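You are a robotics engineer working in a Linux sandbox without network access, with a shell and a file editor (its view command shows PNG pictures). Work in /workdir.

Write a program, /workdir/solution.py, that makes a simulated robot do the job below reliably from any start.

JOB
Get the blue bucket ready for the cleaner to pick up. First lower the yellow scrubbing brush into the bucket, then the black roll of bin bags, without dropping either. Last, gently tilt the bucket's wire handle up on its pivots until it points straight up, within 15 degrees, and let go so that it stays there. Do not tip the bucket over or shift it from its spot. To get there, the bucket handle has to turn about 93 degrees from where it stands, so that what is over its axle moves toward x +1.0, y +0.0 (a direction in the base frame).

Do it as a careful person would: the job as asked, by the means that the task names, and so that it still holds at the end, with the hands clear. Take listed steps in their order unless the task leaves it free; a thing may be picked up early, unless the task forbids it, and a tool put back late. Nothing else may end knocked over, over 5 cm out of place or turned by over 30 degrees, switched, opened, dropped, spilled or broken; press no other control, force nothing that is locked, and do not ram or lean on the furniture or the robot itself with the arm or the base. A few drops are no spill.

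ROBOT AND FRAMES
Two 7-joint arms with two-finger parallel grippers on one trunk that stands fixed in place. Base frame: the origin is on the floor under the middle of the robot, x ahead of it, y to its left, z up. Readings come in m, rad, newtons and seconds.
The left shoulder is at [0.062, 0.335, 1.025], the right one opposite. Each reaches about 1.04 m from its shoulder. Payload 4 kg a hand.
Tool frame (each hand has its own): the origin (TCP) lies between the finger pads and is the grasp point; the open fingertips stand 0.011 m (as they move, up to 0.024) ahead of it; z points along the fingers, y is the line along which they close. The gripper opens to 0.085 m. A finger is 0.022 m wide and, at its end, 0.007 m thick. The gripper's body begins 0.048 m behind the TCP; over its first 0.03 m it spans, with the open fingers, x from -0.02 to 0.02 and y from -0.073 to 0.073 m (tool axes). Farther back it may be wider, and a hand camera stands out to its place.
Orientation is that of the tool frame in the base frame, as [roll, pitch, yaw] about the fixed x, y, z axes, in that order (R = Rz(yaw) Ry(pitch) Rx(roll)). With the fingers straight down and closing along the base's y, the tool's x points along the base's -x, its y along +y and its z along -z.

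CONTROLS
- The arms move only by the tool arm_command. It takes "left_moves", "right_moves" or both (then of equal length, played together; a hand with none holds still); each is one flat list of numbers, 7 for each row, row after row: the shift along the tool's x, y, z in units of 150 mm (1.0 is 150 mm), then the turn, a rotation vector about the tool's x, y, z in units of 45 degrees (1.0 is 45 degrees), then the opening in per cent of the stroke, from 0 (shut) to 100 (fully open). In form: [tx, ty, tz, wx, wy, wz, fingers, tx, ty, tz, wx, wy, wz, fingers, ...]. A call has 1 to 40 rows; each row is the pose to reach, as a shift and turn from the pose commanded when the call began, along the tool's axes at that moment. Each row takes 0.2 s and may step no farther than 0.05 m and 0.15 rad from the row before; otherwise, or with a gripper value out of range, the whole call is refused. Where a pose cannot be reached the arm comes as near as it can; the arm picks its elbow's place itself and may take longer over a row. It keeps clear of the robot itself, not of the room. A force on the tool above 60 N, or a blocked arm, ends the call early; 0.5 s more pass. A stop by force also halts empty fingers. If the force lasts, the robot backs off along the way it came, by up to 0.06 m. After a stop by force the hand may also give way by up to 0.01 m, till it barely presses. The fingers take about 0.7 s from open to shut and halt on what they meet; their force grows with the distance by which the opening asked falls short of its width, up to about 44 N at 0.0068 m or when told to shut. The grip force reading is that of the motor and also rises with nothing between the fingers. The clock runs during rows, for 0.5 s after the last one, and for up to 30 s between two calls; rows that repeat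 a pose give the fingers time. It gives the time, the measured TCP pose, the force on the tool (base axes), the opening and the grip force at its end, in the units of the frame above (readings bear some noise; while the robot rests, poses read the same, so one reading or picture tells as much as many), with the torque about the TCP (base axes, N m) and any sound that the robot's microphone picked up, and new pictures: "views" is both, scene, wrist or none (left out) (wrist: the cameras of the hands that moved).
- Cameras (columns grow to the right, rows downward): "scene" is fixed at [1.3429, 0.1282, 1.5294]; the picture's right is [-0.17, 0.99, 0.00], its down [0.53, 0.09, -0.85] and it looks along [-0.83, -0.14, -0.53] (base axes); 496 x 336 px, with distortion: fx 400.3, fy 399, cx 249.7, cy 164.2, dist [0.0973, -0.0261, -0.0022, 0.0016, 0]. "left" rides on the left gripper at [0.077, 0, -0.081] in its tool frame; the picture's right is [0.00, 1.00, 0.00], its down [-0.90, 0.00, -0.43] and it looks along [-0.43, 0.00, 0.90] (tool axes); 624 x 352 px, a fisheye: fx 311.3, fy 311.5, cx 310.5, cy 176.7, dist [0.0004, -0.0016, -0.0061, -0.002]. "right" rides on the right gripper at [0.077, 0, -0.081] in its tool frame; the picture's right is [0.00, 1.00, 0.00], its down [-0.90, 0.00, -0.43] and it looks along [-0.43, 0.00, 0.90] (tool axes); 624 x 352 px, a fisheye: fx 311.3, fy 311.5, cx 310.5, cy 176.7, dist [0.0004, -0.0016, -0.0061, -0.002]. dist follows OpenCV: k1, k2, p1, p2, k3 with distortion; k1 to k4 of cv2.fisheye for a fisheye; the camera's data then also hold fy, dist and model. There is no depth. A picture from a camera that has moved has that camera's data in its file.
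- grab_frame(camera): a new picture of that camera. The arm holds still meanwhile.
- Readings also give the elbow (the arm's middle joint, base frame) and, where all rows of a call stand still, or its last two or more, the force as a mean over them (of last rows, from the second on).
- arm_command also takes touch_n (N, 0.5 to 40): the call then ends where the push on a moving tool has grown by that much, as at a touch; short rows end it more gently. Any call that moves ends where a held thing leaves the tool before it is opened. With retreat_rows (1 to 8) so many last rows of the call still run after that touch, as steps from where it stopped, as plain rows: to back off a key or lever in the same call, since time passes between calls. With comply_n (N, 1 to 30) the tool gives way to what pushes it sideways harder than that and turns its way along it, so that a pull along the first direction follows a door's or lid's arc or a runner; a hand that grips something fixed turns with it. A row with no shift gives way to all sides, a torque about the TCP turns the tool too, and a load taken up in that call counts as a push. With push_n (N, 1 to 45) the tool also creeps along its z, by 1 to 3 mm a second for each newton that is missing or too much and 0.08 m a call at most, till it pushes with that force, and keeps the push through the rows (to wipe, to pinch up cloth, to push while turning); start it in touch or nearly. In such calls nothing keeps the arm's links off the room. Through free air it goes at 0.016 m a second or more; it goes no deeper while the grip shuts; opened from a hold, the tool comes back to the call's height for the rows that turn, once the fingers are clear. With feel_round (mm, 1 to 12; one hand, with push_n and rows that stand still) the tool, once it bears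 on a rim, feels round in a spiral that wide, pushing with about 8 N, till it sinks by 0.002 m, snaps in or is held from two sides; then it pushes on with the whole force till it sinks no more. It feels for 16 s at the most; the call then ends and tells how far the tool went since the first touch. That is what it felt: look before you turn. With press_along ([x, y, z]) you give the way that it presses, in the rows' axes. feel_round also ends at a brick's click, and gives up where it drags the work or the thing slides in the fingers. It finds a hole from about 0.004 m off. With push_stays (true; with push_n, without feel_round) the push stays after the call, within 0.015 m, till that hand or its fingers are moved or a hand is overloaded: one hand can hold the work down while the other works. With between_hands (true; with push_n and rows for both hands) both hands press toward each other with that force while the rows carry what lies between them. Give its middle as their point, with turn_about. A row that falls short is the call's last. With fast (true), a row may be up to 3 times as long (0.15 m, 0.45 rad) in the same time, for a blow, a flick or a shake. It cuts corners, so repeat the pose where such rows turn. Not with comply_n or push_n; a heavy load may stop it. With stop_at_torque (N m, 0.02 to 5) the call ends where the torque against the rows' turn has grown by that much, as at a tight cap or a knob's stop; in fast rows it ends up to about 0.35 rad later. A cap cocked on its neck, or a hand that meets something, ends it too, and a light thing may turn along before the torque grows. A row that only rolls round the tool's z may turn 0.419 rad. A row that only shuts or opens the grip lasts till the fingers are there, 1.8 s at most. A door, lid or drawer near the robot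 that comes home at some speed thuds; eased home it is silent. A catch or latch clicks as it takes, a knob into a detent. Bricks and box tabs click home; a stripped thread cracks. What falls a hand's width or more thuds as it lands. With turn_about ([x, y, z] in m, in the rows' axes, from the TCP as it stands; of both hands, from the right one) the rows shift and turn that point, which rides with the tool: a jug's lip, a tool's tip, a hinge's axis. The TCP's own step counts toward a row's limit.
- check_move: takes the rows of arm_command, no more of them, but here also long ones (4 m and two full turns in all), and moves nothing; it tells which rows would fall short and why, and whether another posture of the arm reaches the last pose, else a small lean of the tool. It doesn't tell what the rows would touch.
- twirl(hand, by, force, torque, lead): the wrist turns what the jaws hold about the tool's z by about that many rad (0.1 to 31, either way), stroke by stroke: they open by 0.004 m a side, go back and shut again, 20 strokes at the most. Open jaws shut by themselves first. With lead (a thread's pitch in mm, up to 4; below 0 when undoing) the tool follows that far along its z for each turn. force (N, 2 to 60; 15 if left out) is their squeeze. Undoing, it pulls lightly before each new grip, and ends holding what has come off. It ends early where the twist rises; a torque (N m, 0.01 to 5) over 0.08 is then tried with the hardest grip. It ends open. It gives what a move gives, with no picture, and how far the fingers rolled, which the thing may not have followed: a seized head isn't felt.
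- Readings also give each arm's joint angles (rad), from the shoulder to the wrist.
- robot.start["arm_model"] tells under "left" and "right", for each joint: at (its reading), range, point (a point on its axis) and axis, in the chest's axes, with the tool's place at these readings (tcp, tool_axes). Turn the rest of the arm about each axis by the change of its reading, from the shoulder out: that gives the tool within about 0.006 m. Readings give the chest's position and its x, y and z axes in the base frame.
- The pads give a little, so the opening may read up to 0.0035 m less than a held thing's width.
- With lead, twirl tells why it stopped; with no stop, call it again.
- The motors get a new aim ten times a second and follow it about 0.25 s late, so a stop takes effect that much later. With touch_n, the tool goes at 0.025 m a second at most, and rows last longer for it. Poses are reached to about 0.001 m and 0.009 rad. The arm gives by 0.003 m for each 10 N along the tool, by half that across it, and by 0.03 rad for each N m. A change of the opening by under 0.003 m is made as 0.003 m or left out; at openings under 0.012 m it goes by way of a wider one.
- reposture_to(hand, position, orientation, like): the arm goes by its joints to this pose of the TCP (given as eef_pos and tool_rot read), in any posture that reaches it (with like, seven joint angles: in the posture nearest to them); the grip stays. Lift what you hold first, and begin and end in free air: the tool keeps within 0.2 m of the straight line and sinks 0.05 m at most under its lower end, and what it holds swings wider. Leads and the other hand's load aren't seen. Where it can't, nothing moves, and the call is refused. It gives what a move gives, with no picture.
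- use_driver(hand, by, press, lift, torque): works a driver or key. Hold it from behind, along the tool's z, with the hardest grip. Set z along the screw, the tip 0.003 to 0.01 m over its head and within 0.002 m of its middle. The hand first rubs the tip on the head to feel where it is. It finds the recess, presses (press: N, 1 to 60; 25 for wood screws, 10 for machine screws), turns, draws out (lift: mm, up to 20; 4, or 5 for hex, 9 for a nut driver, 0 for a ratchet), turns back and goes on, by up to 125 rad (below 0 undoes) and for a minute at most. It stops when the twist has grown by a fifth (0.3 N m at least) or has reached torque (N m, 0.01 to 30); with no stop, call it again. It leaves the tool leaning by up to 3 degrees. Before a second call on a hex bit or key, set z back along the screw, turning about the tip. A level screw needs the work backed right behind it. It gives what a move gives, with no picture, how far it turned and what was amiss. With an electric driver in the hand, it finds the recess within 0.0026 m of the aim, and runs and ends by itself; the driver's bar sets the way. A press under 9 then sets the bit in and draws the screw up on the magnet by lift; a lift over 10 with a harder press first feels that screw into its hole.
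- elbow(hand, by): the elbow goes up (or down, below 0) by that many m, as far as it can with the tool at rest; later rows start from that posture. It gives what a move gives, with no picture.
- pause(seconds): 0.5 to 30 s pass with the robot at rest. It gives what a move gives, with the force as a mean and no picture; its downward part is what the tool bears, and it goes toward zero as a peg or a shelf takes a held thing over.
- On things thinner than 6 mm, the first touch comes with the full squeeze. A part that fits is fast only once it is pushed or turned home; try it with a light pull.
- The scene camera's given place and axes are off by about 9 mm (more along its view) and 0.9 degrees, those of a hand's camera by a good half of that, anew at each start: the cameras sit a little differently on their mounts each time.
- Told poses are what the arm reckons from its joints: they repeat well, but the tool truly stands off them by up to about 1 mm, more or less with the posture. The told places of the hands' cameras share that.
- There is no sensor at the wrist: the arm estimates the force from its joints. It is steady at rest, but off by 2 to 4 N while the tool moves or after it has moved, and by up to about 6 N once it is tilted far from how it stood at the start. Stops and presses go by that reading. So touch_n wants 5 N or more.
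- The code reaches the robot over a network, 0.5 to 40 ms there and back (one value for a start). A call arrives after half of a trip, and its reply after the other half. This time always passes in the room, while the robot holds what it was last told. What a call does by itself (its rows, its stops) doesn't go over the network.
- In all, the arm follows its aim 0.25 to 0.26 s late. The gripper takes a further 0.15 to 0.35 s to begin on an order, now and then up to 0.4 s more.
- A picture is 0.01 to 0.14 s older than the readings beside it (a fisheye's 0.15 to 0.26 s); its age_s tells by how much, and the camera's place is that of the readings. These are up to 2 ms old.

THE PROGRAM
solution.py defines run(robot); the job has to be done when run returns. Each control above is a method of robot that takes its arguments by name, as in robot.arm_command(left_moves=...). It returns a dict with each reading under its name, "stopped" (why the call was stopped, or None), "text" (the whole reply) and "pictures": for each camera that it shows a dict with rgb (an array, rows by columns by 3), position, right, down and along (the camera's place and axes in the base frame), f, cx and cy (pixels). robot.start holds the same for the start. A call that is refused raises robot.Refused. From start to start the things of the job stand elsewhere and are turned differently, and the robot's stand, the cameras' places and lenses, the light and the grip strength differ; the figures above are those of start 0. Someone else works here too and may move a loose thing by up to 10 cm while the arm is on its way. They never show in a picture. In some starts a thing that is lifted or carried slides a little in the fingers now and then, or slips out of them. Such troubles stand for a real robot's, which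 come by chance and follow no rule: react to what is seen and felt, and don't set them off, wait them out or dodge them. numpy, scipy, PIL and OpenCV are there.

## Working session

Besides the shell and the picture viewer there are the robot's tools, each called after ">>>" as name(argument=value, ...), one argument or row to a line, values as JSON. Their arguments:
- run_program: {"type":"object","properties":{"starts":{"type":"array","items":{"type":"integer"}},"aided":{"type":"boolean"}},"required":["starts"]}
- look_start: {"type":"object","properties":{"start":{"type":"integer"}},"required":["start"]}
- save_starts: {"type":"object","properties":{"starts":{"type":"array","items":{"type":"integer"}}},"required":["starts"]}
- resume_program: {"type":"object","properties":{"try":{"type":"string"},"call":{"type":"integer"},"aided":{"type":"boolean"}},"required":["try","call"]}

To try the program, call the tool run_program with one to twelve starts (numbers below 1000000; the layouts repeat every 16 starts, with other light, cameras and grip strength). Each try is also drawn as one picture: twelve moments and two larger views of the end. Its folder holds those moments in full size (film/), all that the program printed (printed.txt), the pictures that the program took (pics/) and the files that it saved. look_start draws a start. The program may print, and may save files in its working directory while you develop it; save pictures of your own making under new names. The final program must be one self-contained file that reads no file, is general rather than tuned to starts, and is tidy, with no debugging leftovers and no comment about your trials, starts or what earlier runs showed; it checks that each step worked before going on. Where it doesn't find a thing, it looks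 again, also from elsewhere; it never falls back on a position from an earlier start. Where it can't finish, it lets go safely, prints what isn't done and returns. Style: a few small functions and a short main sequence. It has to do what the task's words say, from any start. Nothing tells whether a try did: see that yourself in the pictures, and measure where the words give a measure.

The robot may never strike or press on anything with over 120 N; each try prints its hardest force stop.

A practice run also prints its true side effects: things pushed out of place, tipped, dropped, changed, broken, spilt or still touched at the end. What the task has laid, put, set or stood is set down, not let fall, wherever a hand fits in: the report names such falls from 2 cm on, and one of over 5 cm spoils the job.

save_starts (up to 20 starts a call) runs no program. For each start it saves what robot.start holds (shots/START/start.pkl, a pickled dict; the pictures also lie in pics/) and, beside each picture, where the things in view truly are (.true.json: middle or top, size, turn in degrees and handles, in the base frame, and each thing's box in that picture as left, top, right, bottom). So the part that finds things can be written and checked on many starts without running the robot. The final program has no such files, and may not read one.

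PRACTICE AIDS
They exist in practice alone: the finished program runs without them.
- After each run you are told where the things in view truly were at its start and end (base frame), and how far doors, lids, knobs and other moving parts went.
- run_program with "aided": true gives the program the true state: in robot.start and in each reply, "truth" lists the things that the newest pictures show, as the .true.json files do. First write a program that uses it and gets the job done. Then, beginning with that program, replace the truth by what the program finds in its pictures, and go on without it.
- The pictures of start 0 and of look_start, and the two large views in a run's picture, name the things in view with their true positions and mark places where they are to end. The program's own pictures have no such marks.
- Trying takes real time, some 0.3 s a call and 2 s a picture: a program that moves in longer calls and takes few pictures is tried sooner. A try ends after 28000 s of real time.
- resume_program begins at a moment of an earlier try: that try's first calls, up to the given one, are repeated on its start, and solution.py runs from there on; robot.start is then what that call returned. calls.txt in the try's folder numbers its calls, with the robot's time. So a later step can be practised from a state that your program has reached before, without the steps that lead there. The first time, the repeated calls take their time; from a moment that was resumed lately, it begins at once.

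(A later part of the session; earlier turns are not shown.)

View /workdir/pics/z.png

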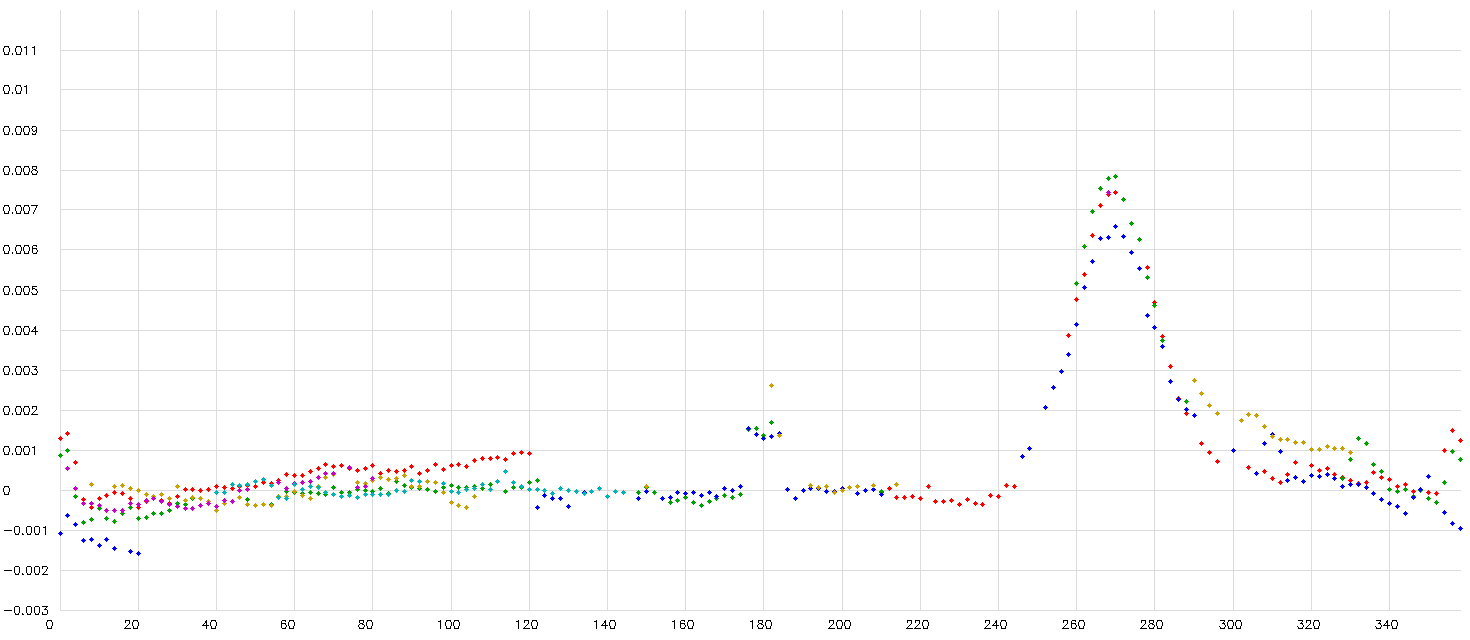

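View /workdir/pics/z2.png

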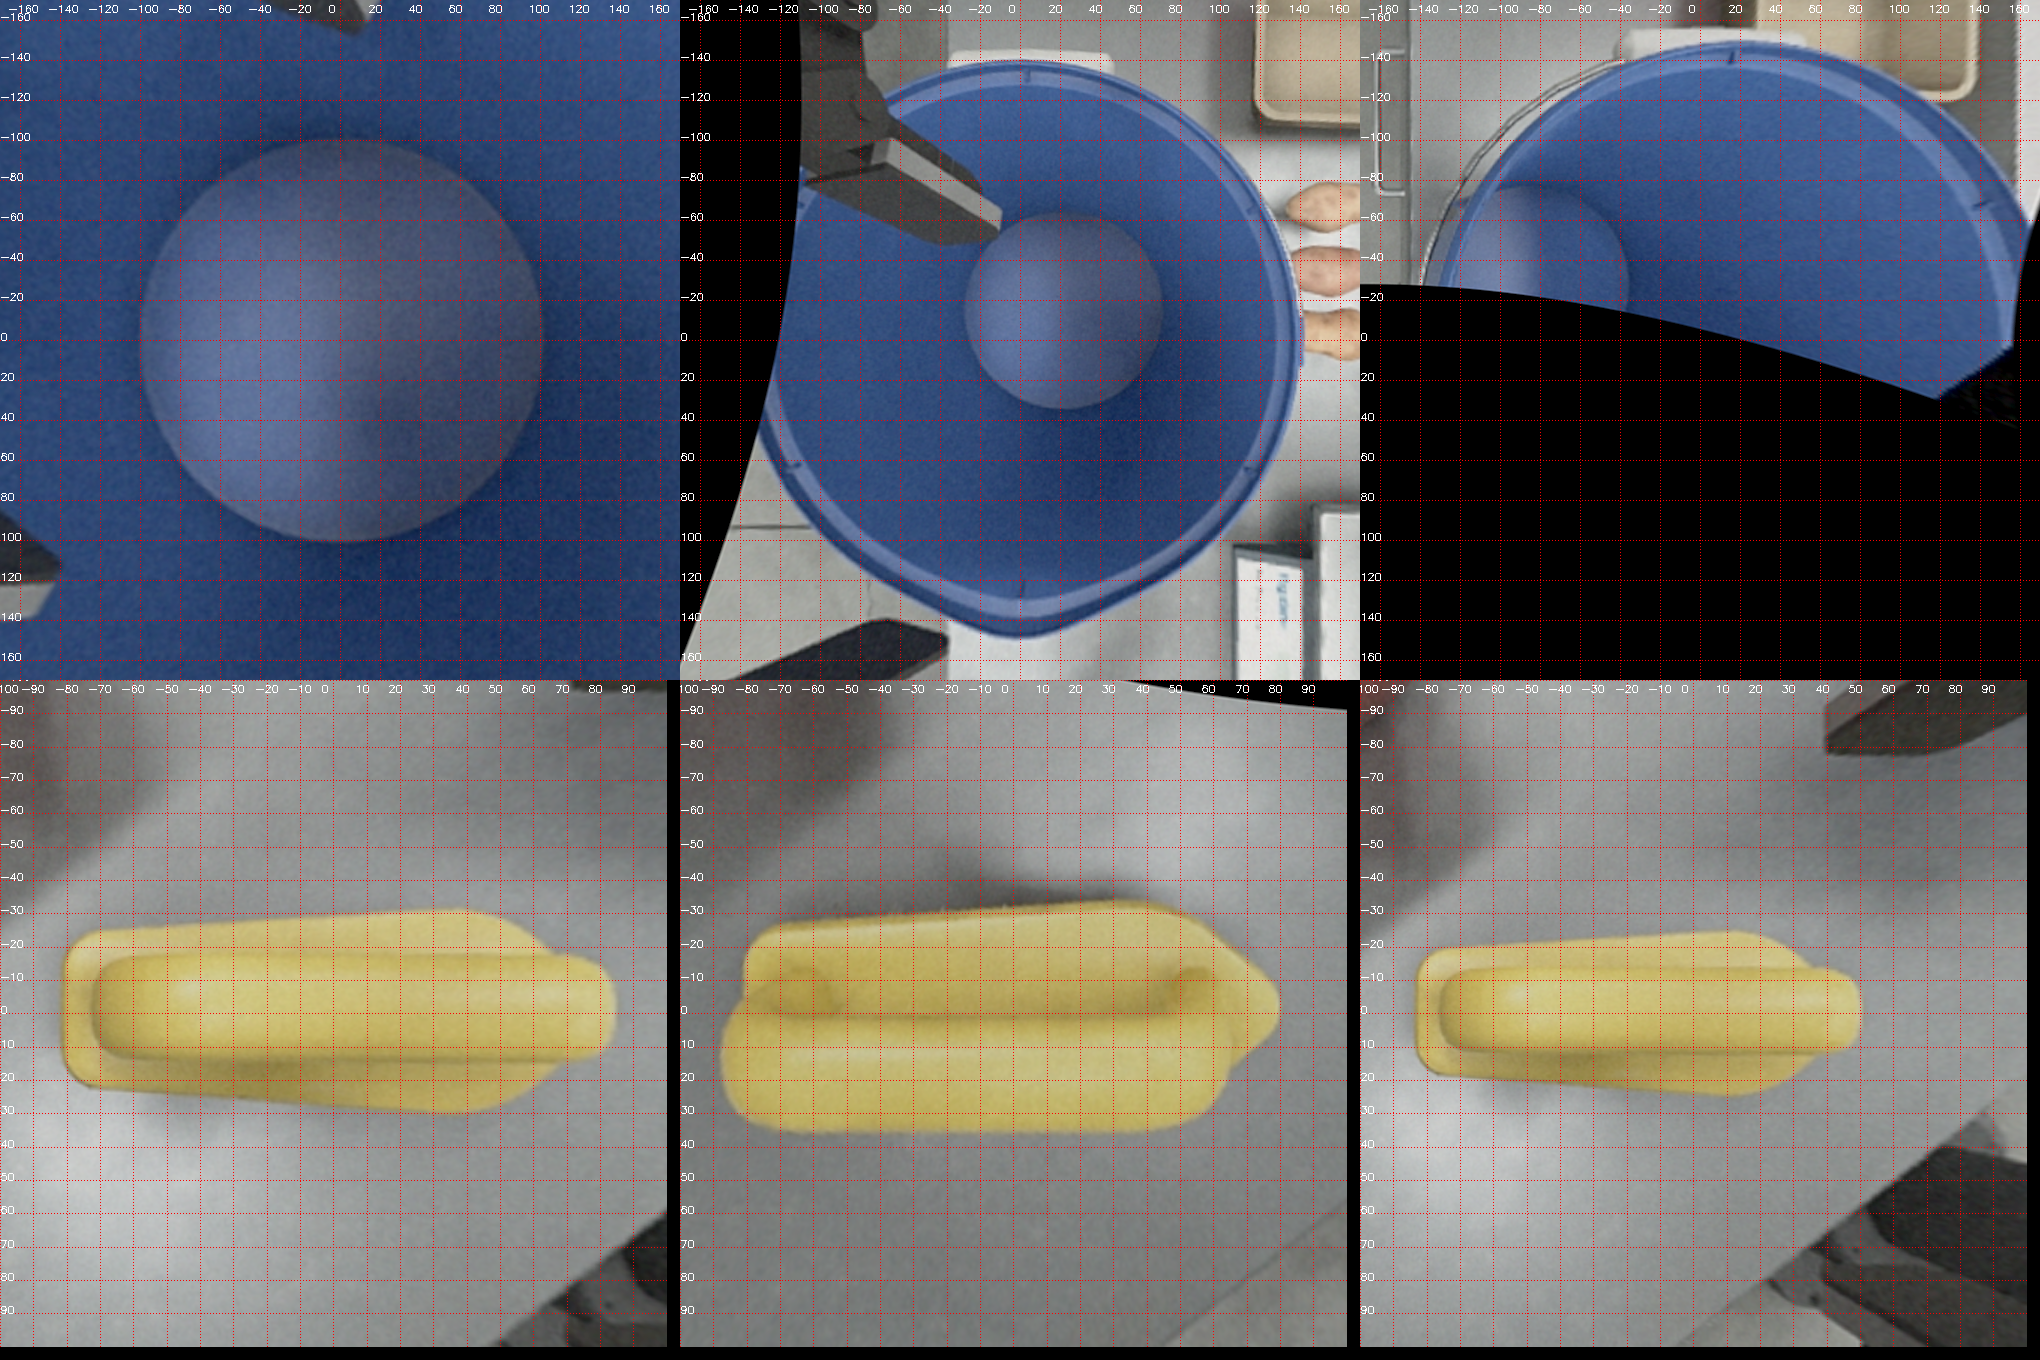

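```bash
cd /workdir; cat > dev/motion.py <<'E'
import itertools

import cv2
import numpy as np
from scipy import ndimage
from scipy.optimize import least_squares
from scipy.spatial.transform import Rotation

UP = np.array([0.0, 0.0, 1.0])
DEG = np.pi / 180

# Sizes in metres; heights are over the counter.
BUCKET_TOP, BUCKET_FLOOR, FLOOR_RADIUS, MOUTH_RADIUS = 0.265, 0.007, 0.100, 0.128
LIP_RADIUS, LIP_HEIGHT, LIP_ROUNDING = 0.1335, 0.260, 0.005
PIVOT_HEIGHT, HANDLE_RADIUS, HANDLE_AT_REST = 0.245, 0.146, 93 * DEG
GRIP_RADIUS, GRIP_LENGTH = 0.0095, 0.082
ROLL_RADIUS, ROLL_LENGTH = 0.026, 0.190
UPPER_ARM, FOREARM, WRIST_TO_TCP, STROKE = 0.421, 0.314, 0.310, 0.085


# ---------------------------------------------------------------- geometry

def heading(angle):
    return np.array([np.cos(angle), np.sin(angle), 0.0])


def bearing(vector):
    return np.arctan2(vector[1], vector[0])


def wrap(angle):
    return (angle + np.pi) % (2 * np.pi) - np.pi


def turn(vector):
    return Rotation.from_rotvec(vector).as_matrix()


def frame(position=(0, 0, 0), axes=np.eye(3)):
    pose = np.eye(4)
    pose[:3, :3], pose[:3, 3] = axes, position
    return pose


def apply(pose, points):
    return np.asarray(points) @ pose[:3, :3].T + pose[:3, 3]


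def shifted(pose, by):
    return frame(by) @ pose


def tool_axes(yaw, lean=0.0, roll=0.0):
    """Fingers down and camera toward `yaw`; `lean` swings the fingertips that way."""
    return turn(yaw * UP) @ turn([0, -lean, 0]) @ turn([np.pi + roll, 0, 0])


def box_edges(x, y, z):
    corners = np.array(list(itertools.product(x, y, z)))
    return np.vstack([np.linspace(a, b, 2 + int(np.linalg.norm(b - a) / 0.015))
                      for a, b in itertools.combinations(corners, 2) if np.sum(a != b) == 1])


def rings(radii, heights, count=16):
    around = np.array([heading(a) for a in np.arange(count) * 2 * np.pi / count])
    return np.vstack([r * around + h * UP for r, h in np.broadcast(radii, heights)])


def fingertip(opening):
    """How far the fingertips stand ahead of the TCP."""
    return 0.024 - 0.013 * (opening / STROKE) ** 2.2


def hand_outline(opening):
    half = opening / 2
    finger = np.vstack([box_edges((-0.011, 0.011), (half, half + 0.012), (-0.025, fingertip(opening))),
                        box_edges((-0.02, 0.02), (half + 0.01, half + 0.033), (-0.05, -0.025)),
                        box_edges((-0.008, 0.008), (0.04, 0.066 + 0.1 * opening), (-0.095, -0.055))])
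    plug = box_edges((-0.055, -0.03), (-0.02, 0.02), (-0.122, -0.083))
    camera = box_edges((0.066, 0.1), (-0.014, 0.014), (-0.115, -0.081))
    module = box_edges((0.04, 0.08), (-0.046, 0.046), (-0.162, -0.138))
    wrist = rings(0.04, -np.arange(0.1, 0.28, 0.02), 12)
    return np.vstack([finger, finger * (1, -1, 1), plug, camera, module, wrist])


def bucket_clearance(points, foot):
    """Least distance of the points from the bucket's wall, lip and resting handle."""
    radius, height = np.hypot(*(points - foot)[:, :2].T), points[:, 2] - foot[2]
    nearest = np.clip(height, 0, BUCKET_TOP)
    wall = FLOOR_RADIUS + (MOUTH_RADIUS - FLOOR_RADIUS) * nearest / BUCKET_TOP
    lip = np.hypot(radius - 0.143, height - np.clip(height, 0.237, 0.253)) - 0.014
    return min(np.hypot(radius - wall, height - nearest).min(), lip.min())


# ---------------------------------------------------------------- arms

class Unfinished(Exception):
    """A step cannot be done."""


class Arm:
    def __init__(self, robot, side):
        self.robot, self.side, self.reply = robot, side, robot.start
        self.outward = 1 if side == "left" else -1
        self.shoulder = np.add(robot.start["chest position"], robot.start["arm_model"][side]["point"][1])
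        self.aperture = STROKE

    @property
    def pose(self):
        axes = Rotation.from_euler("xyz", self.reply[self.side + "_tool_rot"]).as_matrix()
        return frame(self.reply[self.side + "_eef_pos"], axes)

    @property
    def opening(self):
        return self.reply[self.side + "_opening"]

    def facing(self, point):
        return bearing(point - self.shoulder)

    def reaches(self, pose):
        """Whether the wrist is in range, and its bend within limits with the elbow up."""
        wrist = apply(pose, -WRIST_TO_TCP * UP) - self.shoulder
        span = np.linalg.norm(wrist)
        if not 0.28 < span < UPPER_ARM + FOREARM - 0.015:
            return False
        dip = np.arccos((span ** 2 + FOREARM ** 2 - UPPER_ARM ** 2) / (2 * span * FOREARM))
        slope = np.arcsin(wrist[2] / span) - dip
        forearm = np.cos(slope) * heading(bearing(wrist)) + np.sin(slope) * UP
        return forearm @ pose[:3, 2] > np.cos(1.9)

    def leaned(self, pose, about):
        """The pose, swung outward about a point of the tool just as far as reach demands."""
        pivot = apply(pose, about)
        axis = heading(self.facing(pivot) - np.pi / 2)
        swung = pose
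        for angle in np.arange(1, 60) * DEG:
            if self.reaches(swung):
                break
            swung = frame(pivot, turn(angle * axis)) @ shifted(pose, -pivot)
        return swung

    def swing_twist(self, pose):
        """Splits an attitude so that blending never turns the wrist through its stop."""
        normal = np.cross(-UP, pose[:3, 2])
        swing = normal / np.sinc(np.arccos(np.clip(-pose[2, 2], -1, 1)) / np.pi)
        ahead = self.facing(pose[:3, 3])
        return np.append(swing, ahead + wrap(bearing(turn(-swing) @ pose[:3, 0]) - ahead))

    def route(self, poses, about=(0, 0, 0), spacing=0.02):
        """Reachable poses that carry a point of the tool straight from each pose to the next."""
        route = []
        for a, b in zip(poses, poses[1:]):
            start, end = (np.append(apply(p, about), self.swing_twist(p)) for p in (a, b))
            count = 1 + int(np.linalg.norm((end - start) * [1, 1, 1, 0.2, 0.2, 0.2, 0.2]) / spacing)
            for state in np.linspace(start, end, count + 1)[1:]:
                axes = turn(state[3:6]) @ tool_axes(state[6])
                route.append(self.leaned(frame(state[:3] - axes @ about, axes), about))
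        return route

    def follow(self, route, step=0.035, **options):
        """Plays a route, easing in and out, at most `step` a row. False if it was stopped."""
        route = [self.pose] + list(route)
        turns = [Rotation.from_matrix(a[:3, :3].T @ b[:3, :3]).as_rotvec() for a, b in zip(route, route[1:])]
        shifts = np.diff([pose[:3, 3] for pose in route], axis=0)
        cost = np.hypot(np.linalg.norm(shifts, axis=1) / step, np.linalg.norm(turns, axis=1) / min(0.12, 5 * step))
        marks = np.append(0, np.cumsum(cost + 1e-6))
        count = int(marks[-1]) + 3
        paces = np.minimum(np.minimum(np.arange(count), np.arange(count)[::-1]) + 1, 3)
        rows = []
        for place in np.interp(np.cumsum(paces) / paces.sum() * marks[-1], marks, np.arange(len(marks))):
            i = min(int(place), len(turns) - 1)
            part = place - i
            rows.append(frame(route[i][:3, 3] + part * shifts[i], route[i][:3, :3] @ turn(part * turns[i])))
        return all(self.play(rows[i:i + 40], **options) for i in range(0, len(rows), 40))

    def play(self, poses, **options):
        back, moves = np.linalg.inv(self.pose), []
        for pose in poses:
            change = back @ pose
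            moves += [*change[:3, 3] / 0.15, *Rotation.from_matrix(change[:3, :3]).as_rotvec() / (np.pi / 4),
                      100 * self.aperture / STROKE]
        self.reply = self.robot.arm_command(**{self.side + "_moves": [float(m) for m in moves]}, **options)
        return not self.reply["stopped"] and np.linalg.norm(self.pose[:3, 3] - poses[-1][:3, 3]) < 0.01

    def go(self, *poses, about=(0, 0, 0), **options):
        return self.follow(self.route([self.pose, *poses], about), **options)

    def set_fingers(self, aperture):
        self.aperture = aperture
        self.play([self.pose] * 5)
E
cat > dev/aided1.py <<'E'

import pickle
LOG=[]
TR={}
_play=Arm.play
def play(self, poses, **o):
    ok=_play(self,poses,**o)
    r=self.reply
    ch=[]
    for t in r.get('truth',[]):
        old=TR.get(t['name']); TR[t['name']]=t
    e=self.pose[:3,3]-poses[-1][:3,3]
    print(self.side[0],'t',r['t'],'p',np.round(self.pose[:3,3],3),'err',np.round(e*1000,1),round(Rotation.from_matrix(self.pose[:3,:3].T@poses[-1][:3,:3]).magnitude(),3),'op',self.opening,'F',r[self.side+'_contact_force'],'q',np.round(r[self.side+'_joint angles'],2).tolist(),r['stopped'] or '',[ (k,v) for k,v in r.items() if 'reach' in k or 'sound' in k or 'heard' in k])
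    if o.get('views'):
        for t in r.get('truth',[]):
            if t['name'] in NAMES: print('      ',t['name'][:14],t['centre'],t.get('yaw'),t.get('tilt'),t.get('now'))
    LOG.append({k:v for k,v in r.items() if k!='pictures'})
    return ok
Arm.play=play
NAMES=['scrubbing brush','bucket','banded roll of bin bags','bucket handle']

BRUSH=box_edges((-0.08,0.08),(-0.025,0.025),(0,0.035))
ROLL=rings(ROLL_RADIUS,np.linspace(0,ROLL_LENGTH,12),10)

def truth(name):
    t=TR[name]
    return frame([*t['centre'][:2],t['foot_top_z'][0]],turn(t['yaw']*DEG*UP))

def park(arm):
    p=arm.shoulder+[0.33,arm.outward*0.15,0.17]
    arm.go(frame(p,tool_axes(0,0.3)))

def view(arm,target,yaw,lean,dist,az=None):
    R=tool_axes(yaw)
    az=arm.facing(target)
    R=turn(lean*heading(az-np.pi/2))@R
    cam=np.array([0.077,0,-0.081]); along=np.array([-0.43,0,0.9])
    about=cam+dist*along
    return arm.leaned(frame(target-R@about,R),about)

def survey(arm,foot):
    az=arm.facing(foot); top=foot+BUCKET_TOP*UP
    for yaw,lean,d in [(-1.3*arm.outward,0.45,0.31),(0,0.9,0.3),(1.3*arm.outward,0.45,0.31),(0,0.45,0.28)]:
        arm.go(view(arm,top,az+yaw,lean,d),views='wrist')

def carry(arm,G,outline,goal,foot):
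    """goal: object's pose; G tool pose in object frame"""
    about=apply(np.linalg.inv(G),outline.mean(0)*[1,1,0])
    here=arm.pose
    high=foot[2]+BUCKET_TOP+0.05
    lift=high-apply(here,about)[2]
    over=goal@G
    above=shifted(over,[*(foot-apply(over,about))[:2]*0.7,high-apply(over,about)[2]])
    r1=arm.route([here,shifted(here,0.03*UP)],about)
    r2=arm.route([shifted(here,0.03*UP),shifted(here,lift*UP)],about)
    r3=arm.route([shifted(here,lift*UP),above],about)
    r4=arm.route([above,shifted(over,0.11*UP),shifted(over,0.02*UP)],about)
    pts=np.vstack([hand_outline(arm.opening),apply(np.linalg.inv(G),outline)])
    for r in (r1,r2,r3,r4):
        print('clear',round(min(bucket_clearance(apply(p,pts),foot) for p in r),3))
        ok=arm.follow(r,step=0.025,views='wrist')
        if not ok: return False
    arm.go(shifted(over,-0.006*UP),step=0.003,touch_n=6,views='wrist')
    print('low by',np.round(arm.pose[:3,3]-over[:3,3],4))
    arm.set_fingers(min(STROKE,arm.opening+0.018))
    arm.follow(arm.route([arm.pose,shifted(over,0.06*UP),above],about),step=0.025,views='wrist')
    return True

def best_grasp(arm,cands,opening,foot):
    pts=hand_outline(opening); best=None
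    for pen,g in cands:
        if not arm.reaches(g) or not arm.reaches(shifted(g,0.02*UP)): continue
        c=min(bucket_clearance(apply(shifted(g,h*UP),pts),foot) for h in (0,0.03,0.06,0.1))
        s=min(c,0.03)*30-pen
        if best is None or s>best[0]: best=(s,g,c,pen)
    print('grasp',best[0],best[2:])
    return best[1]

def run(robot):
    for t in robot.start['truth']: TR[t['name']]=t
    L,R=Arm(robot,'left'),Arm(robot,'right')
    foot=truth('bucket')[:3,3]
    try:
        job(robot,L,R,foot)
    finally:
        print({k:(v['centre'],v.get('size'),v.get('yaw')) for k,v in TR.items()})
        pickle.dump(LOG,open('log.pkl','wb'))

def job(robot,L,R,foot):
    park(R)
    survey(L,foot)
    foot=truth('bucket')[:3,3]
    lane=(L.facing(foot)+np.pi/2+R.facing(foot))/2
    # brush
    b=truth('scrubbing brush')
    L.aperture=0.05
    L.go(frame([*b[:2,3]-[0.1,0],1.13],tool_axes(0,0.5)))
    for k in range(3):
        b=truth('scrubbing brush')
        yaw=bearing(b[:3,0]); p=apply(b,[-0.005,0,0.079])
        az=L.facing(p)
        cands=[(abs(r)*1.5+0.1*abs(wrap(y-az)),frame(p,tool_axes(y,0.33,r))) for y in (yaw,yaw+np.pi) for r in np.arange(-25,26,5)*DEG]
        g=best_grasp(L,cands,0.05,foot)
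        if k==0: L.go(shifted(g,0.3*UP)); L.go(shifted(g,0.2*UP),views='wrist')
        if k==1: L.go(shifted(g,0.12*UP),views='wrist')
        if k==2: L.go(shifted(g,0.06*UP),views='wrist')
    L.go(g,step=0.015,views='wrist')
    L.set_fingers(0)
    G=np.linalg.inv(b)@L.pose
    flip=0 if (b[:3,0]@g[:3,0])>0 else np.pi
    goal=frame(foot-0.018*heading(lane)+BUCKET_FLOOR*UP,turn((lane-np.pi/2+flip)*UP))
    if not carry(L,G,BRUSH,goal,foot): return
    L.aperture=STROKE
    L.go(shifted(L.pose,0.05*UP)); park(L)
    # roll
    survey(R,foot)
    foot=truth('bucket')[:3,3]
    b=truth('banded roll of bin bags')
    R.go(frame([*b[:2,3]-[0.15,0],1.13],tool_axes(0,0.7)),views='wrist')
    for k in range(3):
        b=frame(truth('banded roll of bin bags')[:3,3])
        p=apply(b,[0,0,ROLL_LENGTH-0.03]); az=R.facing(p)
        cands=[(0.2*abs(y),frame(p,tool_axes(az+y,0.52))) for y in np.arange(-90,91,10)*DEG]
        g=best_grasp(R,cands,STROKE,foot)
        if k==0: R.go(g@frame([-0.1,0,-0.17]),views='wrist')
        if k==1: R.go(g@frame([-0.04,0,-0.11]),views='wrist')
        if k==2: R.go(shifted(g,0.065*UP),views='wrist')
    R.go(g,step=0.015,views='wrist')
    R.set_fingers(0)
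    b=frame(b[:3,3],turn(bearing(g[:3,0])*UP))
    G=np.linalg.inv(b)@R.pose
    goal=frame(foot+0.057*heading(lane)+BUCKET_FLOOR*UP,turn((lane+R.facing(foot))/2*UP))
    if not carry(R,G,ROLL,goal,foot): return
    # handle
    h=TR['bucket handle']; piv=np.array(h['pivot']); out=heading(bearing(np.array(h['handles'][0])-piv))
    A=L if out[1]*0.3+piv[1]>0.01 else R
    if A is L: park(R)
    else: R.go(shifted(R.pose,[-0.1,-0.05,0.03]))
    A.aperture=0.06
    def pose(phi,alpha,beta,side,gap,depth,back=0):
        c=piv+HANDLE_RADIUS*(np.sin(phi)*out+np.cos(phi)*UP)
        z=-np.cos(alpha)*out-np.sin(alpha)*UP; n=-np.sin(alpha)*out+np.cos(alpha)*UP
        y=side*n; x=np.cross(y,z); Rm=np.stack([x,y,z],1)@turn([0,beta,0])
        return frame(c+n*(A.aperture/2-GRIP_RADIUS-gap)+z*(depth-back)-Rm[:,2]*fingertip(A.aperture),Rm)
    best=None
    for side in (1,-1):
      for b0 in np.arange(-20,21,5)*DEG:
        for b1 in np.arange(-50,51,10)*DEG:
          for a1 in (65*DEG,55*DEG,45*DEG):
            ts=np.linspace(0,1,24)
            path=[pose(93*DEG*(1-t),35*DEG+t*(a1-35*DEG),b0+t*(b1-b0),side,0,0.008+0.01*np.clip((t-0.25)/0.2,0,1)) for t in ts]
            pre=pose(93*DEG,35*DEG,b0,side,0.006,0.008,0.08)
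            if all(A.reaches(p) for p in path[::4]+[path[-1],pre]):
                tw=max(abs(A.swing_twist(p)[3]-A.facing(p[:3,3])) for p in (path[0],path[-1]))
                s=3*abs(b0)+0.5*abs(b1)-a1+0.5*tw
                if best is None or s<best[0]: best=(s,side,b0,b1,a1,path,pre)
    s,side,b0,b1,a1,path,pre=best
    print('handle plan',A.side,side,b0/DEG,b1/DEG,a1/DEG)
    A.go(shifted(pre,0.15*UP),pre,views='wrist')
    A.follow([pose(93*DEG,35*DEG,b0,side,0.006,0.008)],step=0.01,views='both')
    A.follow(path[:4],step=0.005,views='both')
    A.follow(path[4:8],step=0.005,views='both')
    A.follow(path[8:16],step=0.006,views='both')
    A.follow(path[16:],step=0.006,views='both')
    A.follow([pose(0,a1,b1,side,0.012,0.018),pose(0,a1,b1,side,0.012,0.018,0.1)],step=0.01,views='both')
    A.reply=robot.pause(seconds=3)
    park(A)
    robot.grab_frame(camera='scene')
E
cat dev/motion.py dev/aided1.py > solution.py
```

```text
(no output)
```

>>> run_program(
  starts=[0],
  aided=true,
)

```text
start 0: the program ran to its end; ended at 144 s after 49 calls; force stops 0; side effects: none; picture: runs/004_start0/film.png
truly, at the start (base frame, m): scrubbing brush middle [0.633, 0.334, 0.762], turned 141.0 degrees; bucket middle [0.72, 0.0, 0.852], turned -90.0 degrees; banded roll of bin bags middle [0.744, -0.293, 0.815], turned 52.0 degrees; bucket handle middle [0.587, 0.0, 0.958], turned to 93.0 degrees (shut 93.0, open -93.0)
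truly, at the end (base frame, m): scrubbing brush middle [0.673, 0.388, 0.762], turned 136.0 degrees; bucket middle [0.72, -0.001, 0.852], turned -90.0 degrees; banded roll of bin bags middle [0.761, 0.041, 0.819], turned 85.0 degrees; bucket handle middle [0.722, -0.001, 1.098], turned to -0.5 degrees (shut 93.0, open -93.0)
truly, parts that move: bucket handle turns from 93 (shut) to -93 (open) degrees: 93 at the start, -0.5 to 93 on the way, -0.5 at the end; stamp drawer slides from 0 (shut) to 380 (open) mm: 0 at the start, 0 to 0 on the way, 0 at the end; label drawer slides from 0 (shut) to 380 (open) mm: 0 at the start, 0 to 0 on the way, 0 at the end; punnet drawer slides from 0 (shut) to 380 (open) mm: 0 at the start, 0 to 0 on the way, 0 at the end; emergency stop slides from 0 (shut) to 7 (open) mm: 0 at the start, 0 to 0 on the way, 0 at the end; tare key slides from 0 (shut) to 2 (open) mm: -0 at the start, -0 to -0 on the way, -0 at the end; scale power key slides from 0 (shut) to 2 (open) mm: -0 at the start, -0 to -0 on the way, -0 at the end; inspection light switch turns from 0 (shut) to 90 (open) degrees: 0 at the start, 0 to 0 on the way, 0 at the end
6.0 0 None
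       bucket [0.72, -0.001, 0.852] -90.0 0 None
       banded roll of [0.761, 0.041, 0.819] 85.0 0 None
       bucket handle [0.6, -0.001, 1.022] None None 64.7
r t 127.5 p [ 0.658 -0.002  1.099] err [-0.8 -0.5 -0.7] 0.006 op 0.0599 F [-0.3, 0.2, -1.0] q [0.5, 0.51, -0.19, 1.21, 0.46, 0.9, 0.77]  []
       scrubbing brus [0.673, 0.388, 0.762] 136.0 0 None
       bucket [0.72, -0.001, 0.852] -90.0 0 None
       banded roll of [0.761, 0.041, 0.819] 85.0 0 None
       bucket handle [0.648, -0.001, 1.077] None None 32.9
r t 131.6 p [ 0.739 -0.002  1.12 ] err [0.6 0.9 0.4] 0.008 op 0.0599 F [-1.5, -0.6, 0.8] q [0.4, 0.86, -0.29, 0.42, 0.28, 1.41, 1.1]  []
       scrubbing brus [0.673, 0.388, 0.762] 136.0 0 None
       bucket [0.72, -0.001, 0.852] -90.0 0 None
       banded roll of [0.761, 0.041, 0.819] 85.0 0 None
       bucket handle [0.722, -0.001, 1.098] None None -0.5
r t 134.9 p [ 0.685 -0.003  1.204] err [-0.2  0.3 -0.4] 0.007 op 0.0599 F [0.4, -0.7, -0.9] q [0.46, 0.77, -0.27, 0.31, 0.29, 1.6, 1.07]  []
       scrubbing brus [0.673, 0.388, 0.762] 136.0 0 None
       bucket [0.72, -0.001, 0.852] -90.0 0 None
       banded roll of [0.761, 0.041, 0.819] 85.0 0 None
       bucket handle [0.722, -0.001, 1.098] None None -0.5
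r t 143.5 p [ 0.393 -0.486  1.197] err [ 0.4 -1.2  2. ] 0.007 op 0.0599 F [0.7, 0.4, -1.9] q [-0.36, -0.06, 0.19, 1.48, -0.14, 1.46, 0.56]  []
{'scrubbing brush': ([0.673, 0.388, 0.762], [0.163, 0.063, 0.084], 136.0), 'bucket': ([0.72, -0.001, 0.852], [0.28, 0.276, 0.265], -90.0), 'banded roll of bin bags': ([0.761, 0.041, 0.819], [0.052, 0.052, 0.19], 85.0), 'bucket handle': ([0.722, -0.001, 1.098], None, None), 'pulp punnet': ([0.95, 0.28, 0.752], [0.135, 0.185, 0.065], -92.0), 'red cull tub': ([0.945, 0.47, 0.78], [0.17, 0.22, 0.12], -90.0), 'stamp drawer': ([0.718, 0.23, 0.593], None, None), 'sweet potato': ([0.95, 0.074, 0.743], [0.117, 0.052, 0.046], 2.0), 'label drawer': ([0.718, 0.695, 0.593], None, None), 'lot card': ([0.875, 0.7, 0.72], [0.127, 0.076, 0.0], -88.0), 'punnet drawer': ([0.718, -0.325, 0.593], None, None), 'emergency stop': ([1.138, -0.025, 0.822], None, None), 'tare key': ([0.878, -0.425, 0.756], None, None), 'scale power key': ([0.878, -0.475, 0.756], None, None), 'bench scale': ([1.041, -0.36, 0.752], [0.43, 0.398, 0.064], -90.0), 'inspection light switch': ([1.142, 0.085, 0.806], None, None), 'count reset button': ([1.145, 0.175, 0.804], None, None), 'jog button': ([1.145, 0.25, 0.804], None, None)}
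```

```bash
cd /workdir; grep -v '^       ' runs/004_start0/printed.txt | cut -c1-230; grep 'scrubbing' runs/004_start0/printed.txt | head -14 | cut -c1-100
```

```text
r t 6.7 p [ 0.393 -0.485  1.194] err [ 0.5 -0.4 -0.4] 0.003 op 0.0851 F [-0.2, -0.6, -0.5] q [-0.1, -0.07, 0.43, 1.49, -0.12, 1.46, 0.53]  []
l t 10.8 p [ 0.63  -0.015  1.17 ] err [-0.3  0.1  0.3] 0.004 op 0.0851 F [-3.8, -3.0, -2.3] q [0.58, 0.56, 0.05, 0.78, 0.01, 1.34, 1.23]  []
l t 14.2 p [0.617 0.053 1.142] err [ 0.1  0.4 -0.8] 0.006 op 0.0851 F [-2.6, -3.4, -1.8] q [0.69, 0.2, 0.28, 1.71, -0.24, 0.35, 0.22]  []
l t 17.6 p [0.68  0.081 1.17 ] err [-0.4 -0.5 -0.2] 0.005 op 0.0851 F [-1.5, -2.4, -0.5] q [0.58, 0.59, 0.56, 0.79, -0.44, 1.39, -1.01]  []
l t 20.8 p [0.689 0.016 1.158] err [ 0.7 -0.2  0.2] 0.006 op 0.0851 F [-3.9, -0.1, -0.3] q [0.58, 0.69, 0.38, 0.62, -0.3, 1.41, 0.11]  []
l t 23.9 p [0.533 0.335 1.129] err [-0.1  0.6 -0.9] 0.005 op 0.0503 F [-1.0, -3.5, 0.5] q [0.5, 0.02, 0.54, 1.7, -0.04, 0.93, 0.06]  []
grasp 0.8326191283459937 (np.float64(0.12265991380114243), np.float64(0.06738087165400622))
l t 26.2 p [0.638 0.331 1.099] err [ 0.6  0.1 -0.1] 0.005 op 0.0503 F [-1.6, -3.4, -0.2] q [0.14, 0.48, 0.49, 1.15, -0.5, 1.38, 1.01]  []
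l t 27.9 p [0.637 0.331 0.998] err [-0.3 -0.2 -0.5] 0.006 op 0.0503 F [-1.9, -2.7, -0.8] q [0.16, 0.53, 0.48, 1.4, -0.55, 1.11, 1.12]  []
grasp 0.8326191283459937 (np.float64(0.12265991380114243), np.float64(0.06738087165400622))
l t 29.4 p [0.638 0.331 0.919] err [ 0.6  0.3 -0.4] 0.006 op 0.0503 F [-1.7, -1.8, -1.0] q [0.12, 0.61, 0.41, 1.53, -0.63, 0.92, 1.24]  []
grasp 0.8326191283459937 (np.float64(0.12265991380114243), np.float64(0.06738087165400622))
l t 30.7 p [0.637 0.331 0.86 ] err [-0.3  0.1  0.7] 0.007 op 0.0503 F [-2.4, -0.5, -1.1] q [0.1, 0.69, 0.37, 1.61, -0.71, 0.77, 1.34]  []
l t 32.6 p [0.637 0.33  0.799] err [ 0.2 -0.7  0. ] 0.003 op 0.0503 F [-3.3, -1.0, -1.2] q [0.05, 0.78, 0.29, 1.65, -0.78, 0.65, 1.43]  []
l t 35.0 p [0.637 0.33  0.799] err [-0.1  0.   0. ] 0.0 op 0.0 F [-3.5, -0.9, -1.2] q [0.05, 0.78, 0.29, 1.65, -0.78, 0.65, 1.43]  []
clear 0.123
l t 36.3 p [0.637 0.331 0.829] err [-0.4  0.5  0.4] 0.002 op 0.0 F [-4.2, -0.6, -1.3] q [0.08, 0.73, 0.34, 1.63, -0.75, 0.72, 1.39]  []
clear 0.11
l t 39.6 p [0.637 0.331 1.113] err [ 0.   0.5 -0.6] 0.0 op 0.0 F [-1.2, -1.7, -1.7] q [0.13, 0.48, 0.48, 1.1, -0.49, 1.42, 0.99]  []
clear 0.047
l t 43.3 p [ 0.713 -0.006  1.114] err [-0.8 -1.   0.1] 0.004 op 0.0 F [-3.1, -3.3, -3.1] q [0.51, 0.85, 0.44, 0.42, -0.51, 1.52, 0.44]  []
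clear 0.012
l t 46.6 p [ 0.712 -0.018  0.826] err [ 1.1 -0.7  0.1] 0.007 op 0.0 F [-2.1, -3.7, -1.5] q [0.61, 1.03, 0.4, 1.0, -0.58, 0.91, 0.65]  []
l t 49.3 p [ 0.711 -0.017  0.8  ] err [ 0.3 -0.5  0.1] 0.005 op 0.0 F [-1.6, -1.3, -3.2] q [0.6, 1.06, 0.38, 1.01, -0.59, 0.87, 0.67]  []
low by [ 0.0003 -0.0005 -0.0059]
l t 51.3 p [ 0.711 -0.018  0.8  ] err [-0.1 -0.1  0. ] 0.0 op 0.0181 F [-1.7, -1.5, -3.5] q [0.6, 1.06, 0.38, 1.01, -0.59, 0.87, 0.67]  []
l t 54.9 p [ 0.713 -0.004  1.114] err [-0.2  1.1  0.2] 0.01 op 0.0181 F [-1.7, -3.4, 0.0] q [0.51, 0.84, 0.44, 0.44, -0.5, 1.5, 0.44]  []
l t 56.3 p [ 0.713 -0.003  1.164] err [-0.7  0.4 -0.2] 0.003 op 0.0847 F [-1.3, -2.6, -1.9] q [0.51, 0.78, 0.43, 0.44, -0.5, 1.48, 0.44]  []
l t 61.0 p [0.394 0.485 1.195] err [1.9 0.6 0.2] 0.011 op 0.0847 F [-0.2, -1.7, -2.7] q [0.41, -0.13, 0.85, 1.51, -0.03, 1.44, 0.45]  []
r t 66.3 p [0.63  0.016 1.17 ] err [-0.8  0.6  0.1] 0.002 op 0.0851 F [-1.8, 1.8, 0.3] q [0.52, 0.57, -0.11, 0.78, 0.12, 1.35, 1.18]  []
r t 69.6 p [ 0.617 -0.054  1.145] err [ 0.1 -1.   1.4] 0.005 op 0.0851 F [-0.5, 2.2, -0.3] q [0.53, 0.19, 0.09, 1.71, -0.11, 0.34, 0.12]  []
r t 72.9 p [ 0.68  -0.081  1.169] err [ 0.2  0.5 -1. ] 0.002 op 0.0851 F [-0.5, 0.6, 0.4] q [0.52, 0.58, 0.38, 0.79, -0.31, 1.36, -1.07]  []
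r t 76.2 p [ 0.689 -0.016  1.157] err [ 0.5  0.4 -0.5] 0.005 op 0.0851 F [0.0, -1.5, -1.0] q [0.53, 0.69, 0.22, 0.61, -0.17, 1.41, 0.07]  []
r t 79.2 p [ 0.594 -0.294  1.13 ] err [-0.3 -0.5  0.2] 0.007 op 0.0851 F [-0.5, 0.9, -1.3] q [0.46, 0.07, 0.39, 1.76, 0.03, 0.62, -0.1]  []
grasp 0.8999999999999999 (np.float64(0.0614187618950436), np.float64(0.0))
r t 81.1 p [ 0.573 -0.304  0.978] err [-0.3 -0.5 -0. ] 0.005 op 0.0851 F [0.5, -1.1, 1.9] q [0.27, 0.26, 0.28, 1.95, -0.22, 0.44, 0.22]  []
grasp 0.8999999999999999 (np.float64(0.0614187618950436), np.float64(0.0))
r t 82.6 p [ 0.656 -0.299  0.955] err [ 0.7 -0.4 -0.4] 0.006 op 0.0851 F [-1.6, 0.0, -1.5] q [0.25, 0.46, 0.29, 1.73, -0.32, 0.46, 0.28]  []
grasp 0.8999999999999999 (np.float64(0.0614187618950436), np.float64(0.0))
r t 84.2 p [ 0.744 -0.293  0.945] err [ 0.1 -0.1  0.3] 0.004 op 0.0851 F [-1.2, -0.7, -1.6] q [0.21, 0.65, 0.27, 1.42, -0.33, 0.59, 0.26]  []
r t 86.1 p [ 0.743 -0.292  0.88 ] err [-0.9  0.5  0. ] 0.004 op 0.0851 F [0.3, -0.3, 0.8] q [0.18, 0.73, 0.21, 1.5, -0.36, 0.42, 0.3]  []
r t 88.4 p [ 0.744 -0.293  0.88 ] err [ 0.5 -0.1  0.3] 0.001 op 0.0514 F [-0.4, 0.7, -0.2] q [0.17, 0.73, 0.21, 1.5, -0.36, 0.42, 0.3]  []
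clear 0.066
r t 89.7 p [ 0.744 -0.293  0.91 ] err [ 0.2  0.  -0.1] 0.0 op 0.0514 F [0.2, 0.4, -2.6] q [0.19, 0.69, 0.24, 1.47, -0.34, 0.49, 0.28]  []
clear 0.066
r t 93.0 p [ 0.744 -0.293  1.195] err [ 0.2 -0.2 -0.4] 0.0 op 0.0514 F [-0.4, -0.1, -4.4] q [0.19, 0.58, 0.36, 0.74, -0.26, 1.34, 0.12]  []
clear 0.048
r t 96.7 p [0.723 0.008 1.196] err [1.7 0.4 0.6] 0.006 op 0.0514 F [-0.1, 0.1, -2.4] q [0.47, 0.73, 0.19, 0.46, -0.26, 1.38, 0.24]  []
clear 0.02
r t 100.1 p [0.76  0.041 0.907] err [-0.2  0.2 -0.7] 0.003 op 0.0514 F [-1.5, 1.1, -2.1] q [0.51, 0.94, 0.16, 0.95, -0.32, 0.76, 0.36]  []
r t 102.8 p [0.76  0.041 0.884] err [0.6 0.6 3. ] 0.004 op 0.0514 F [0.2, -1.4, 1.1] q [0.51, 0.96, 0.14, 0.97, -0.32, 0.71, 0.37]  []
low by [ 0.0006  0.0006 -0.003 ]
r t 105.3 p [0.76  0.041 0.884] err [-0.2  0.   0. ] 0.002 op 0.0699 F [-0.1, -1.1, -0.6] q [0.51, 0.96, 0.15, 0.97, -0.32, 0.71, 0.37]  []
r t 108.8 p [0.722 0.007 1.193] err [-0.1  0.3 -2.1] 0.007 op 0.0699 F [-0.8, -0.1, -0.9] q [0.48, 0.72, 0.18, 0.5, -0.25, 1.35, 0.23]  []
r t 110.6 p [ 0.621 -0.042  1.222] err [-0.8  0.1 -1.1] 0.003 op 0.0699 F [0.5, -0.9, -0.3] q [0.54, 0.37, 0.21, 1.01, -0.22, 1.2, 0.28]  []
handle plan right 1 0.0 10.0 65.0
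r t 115.4 p [ 0.509 -0.     1.021] err [-0.2 -0.2  0.6] 0.005 op 0.0599 F [0.2, -0.4, 0.2] q [1.24, 0.38, 0.27, 1.96, 1.32, 0.7, -0.48]  []
r t 118.1 p [0.575 0.    0.974] err [ 0.7 -0.  -0.5] 0.008 op 0.0599 F [-1.1, 0.2, -0.4] q [1.12, 0.54, 0.32, 1.9, 1.5, 0.53, -0.62]  []
r t 120.8 p [0.58  0.    1.011] err [-0.7  0.5  1. ] 0.005 op 0.0599 F [-3.4, 2.1, -2.6] q [1.02, 0.45, 0.22, 1.8, 1.21, 0.55, -0.24]  []
r t 123.5 p [ 5.980e-01 -1.000e-03  1.047e+00] err [ 0.9 -0.3  0.3] 0.004 op 0.0599 F [-1.3, -0.5, -0.4] q [0.82, 0.41, 0.06, 1.66, 0.89, 0.6, 0.2]  []
r t 127.5 p [ 0.658 -0.002  1.099] err [-0.8 -0.5 -0.7] 0.006 op 0.0599 F [-0.3, 0.2, -1.0] q [0.5, 0.51, -0.19, 1.21, 0.46, 0.9, 0.77]  []
r t 131.6 p [ 0.739 -0.002  1.12 ] err [0.6 0.9 0.4] 0.008 op 0.0599 F [-1.5, -0.6, 0.8] q [0.4, 0.86, -0.29, 0.42, 0.28, 1.41, 1.1]  []
r t 134.9 p [ 0.685 -0.003  1.204] err [-0.2  0.3 -0.4] 0.007 op 0.0599 F [0.4, -0.7, -0.9] q [0.46, 0.77, -0.27, 0.31, 0.29, 1.6, 1.07]  []
r t 143.5 p [ 0.393 -0.486  1.197] err [ 0.4 -1.2  2. ] 0.007 op 0.0599 F [0.7, 0.4, -1.9] q [-0.36, -0.06, 0.19, 1.48, -0.14, 1.46, 0.56]  []
{'scrubbing brush': ([0.673, 0.388, 0.762], [0.163, 0.063, 0.084], 136.0), 'bucket': ([0.72, -0.001, 0.852], [0.28, 0.276, 0.265], -90.0), 'banded roll of bin bags': ([0.761, 0.041, 0.819], [0.052, 0.052, 0.19], 85.0), 'bucket han
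       scrubbing brus [0.633, 0.334, 0.762] 141.0 0 None
       scrubbing brus [0.633, 0.334, 0.762] 141.0 0 None
       scrubbing brus [0.633, 0.334, 0.762] 141.0 0 None
       scrubbing brus [0.633, 0.334, 0.762] 141.0 0 None
       scrubbing brus [0.633, 0.334, 0.762] 141.0 0 None
       scrubbing brus [0.633, 0.334, 0.762] 141.0 0 None
       scrubbing brus [0.67, 0.383, 0.762] 137.0 0 None
       scrubbing brus [0.673, 0.388, 0.762] 136.0 0 None
       scrubbing brus [0.673, 0.388, 0.762] 136.0 0 None
       scrubbing brus [0.673, 0.388, 0.762] 136.0 0 None
       scrubbing brus [0.673, 0.388, 0.762] 136.0 0 None
       scrubbing brus [0.673, 0.388, 0.762] 136.0 0 None
       scrubbing brus [0.673, 0.388, 0.762] 136.0 0 None
       scrubbing brus [0.673, 0.388, 0.762] 136.0 0 None
```

View /workdir/runs/004_start0/film.png

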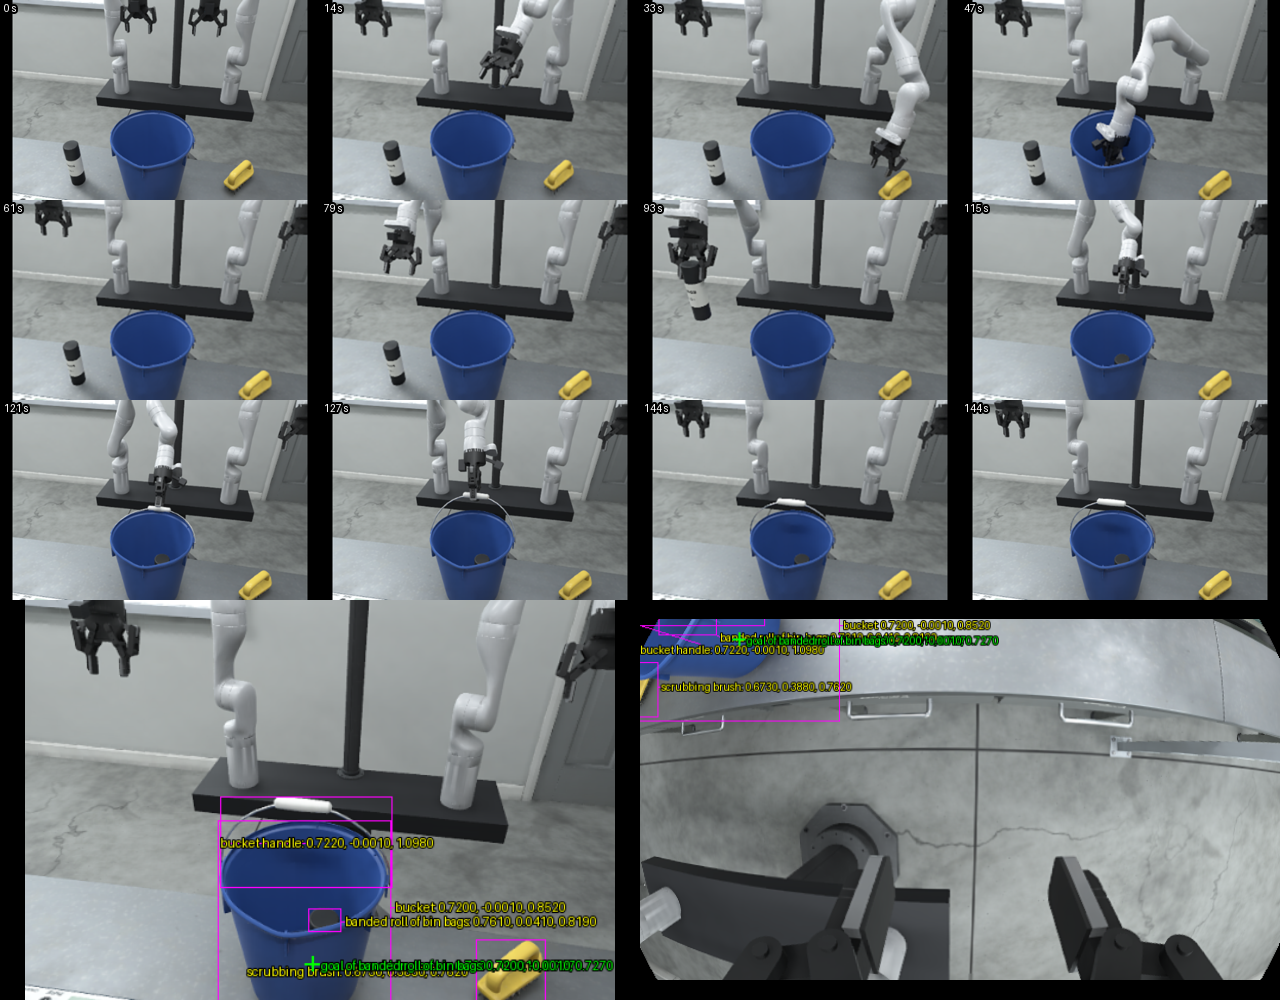

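```bash
cd /workdir; sed -i 's/= 0.265, 0.007, 0.100/= 0.265, 0.004, 0.100/' dev/motion.py; python3 - <<'E'
s=open('dev/aided1.py').read()
s=s.replace("    LOG.append({k:v for k,v in r.items() if k!='pictures'})","""    LOG.append({k:v for k,v in r.items() if k!='pictures'})
    LOG[-1]['tag']=TAG[0]; LOG[-1]['side']=self.side
    LOG[-1]['pics']={c:dict(p,rgb=cv2.imencode('.png',p['rgb'])[1].tobytes()) for c,p in r['pictures'].items()}""")
s=s.replace("TR={}","TR={}\nTAG=['']")
s=s.replace("""    for k in range(3):
        b=truth('scrubbing brush')""","""    TAG[0]='brush'; last=None
    for k in range(8):
        b=truth('scrubbing brush')
        if k>2 and np.abs(b-last).max()<0.002: break
        last=b""")
s=s.replace("""    for k in range(3):
        b=frame(truth('banded roll of bin bags')[:3,3])""","""    for k in range(8):
        b=frame(truth('banded roll of bin bags')[:3,3])
        if k>2 and np.abs(b-last).max()<0.002: break
        last=b""")
s=s.replace("if k==2: L.go","if k>=2: L.go").replace("if k==2: R.go","if k>=2: R.go")
s=s.replace("    # roll\n","    TAG[0]='surveyR'\n").replace("    b=truth('banded roll of bin bags')\n","    TAG[0]='roll'; b=truth('banded roll of bin bags')\n").replace("    # handle\n","    TAG[0]='handle'\n").replace("    park(R)\n    survey(L","    TAG[0]='surveyL'; park(R)\n    survey(L")
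s=s.replace("    about=apply(np.linalg.inv(G),outline","    TAG[0]='carry'+arm.side\n    about=apply(np.linalg.inv(G),outline")
s=s.replace("        if not ok: return False","""        if not ok:
            print('STOP',arm.reply['text']); arm.play([arm.pose]*5,views='both'); return False""")
s=s.replace("    if o.get('views'):\n","    if o.get('views') or True:\n")
s=s.replace("views='both')\n    A.follow(path[:4],step=0.005,views='both')\n    A.follow(path[4:8],step=0.005,views='both')\n    A.follow(path[8:16],step=0.006,views='both')\n    A.follow(path[16:],step=0.006,views='both')","views='wrist')\n    A.follow(path[:8],step=0.005,views='wrist')\n    A.follow(path[8:],step=0.006,views='wrist')")
s=s.replace("        print({k:(v['centre'],v.get('size'),v.get('yaw')) for k,v in TR.items()})\n","")
s=s.replace("    print(self.side[0],'t',","    if TAG[0] or 1: print(self.side[0],TAG[0],'t',")
s=s.replace("        pickle.dump(LOG,open('log.pkl','wb'))","        pickle.dump(LOG,open('log.pkl','wb')); print('\\n'.join(['.'*100]*16))")
open('dev/aided1.py','w').write(s)
E
cat dev/motion.py dev/aided1.py > solution.py
```

```text
(no output)
```

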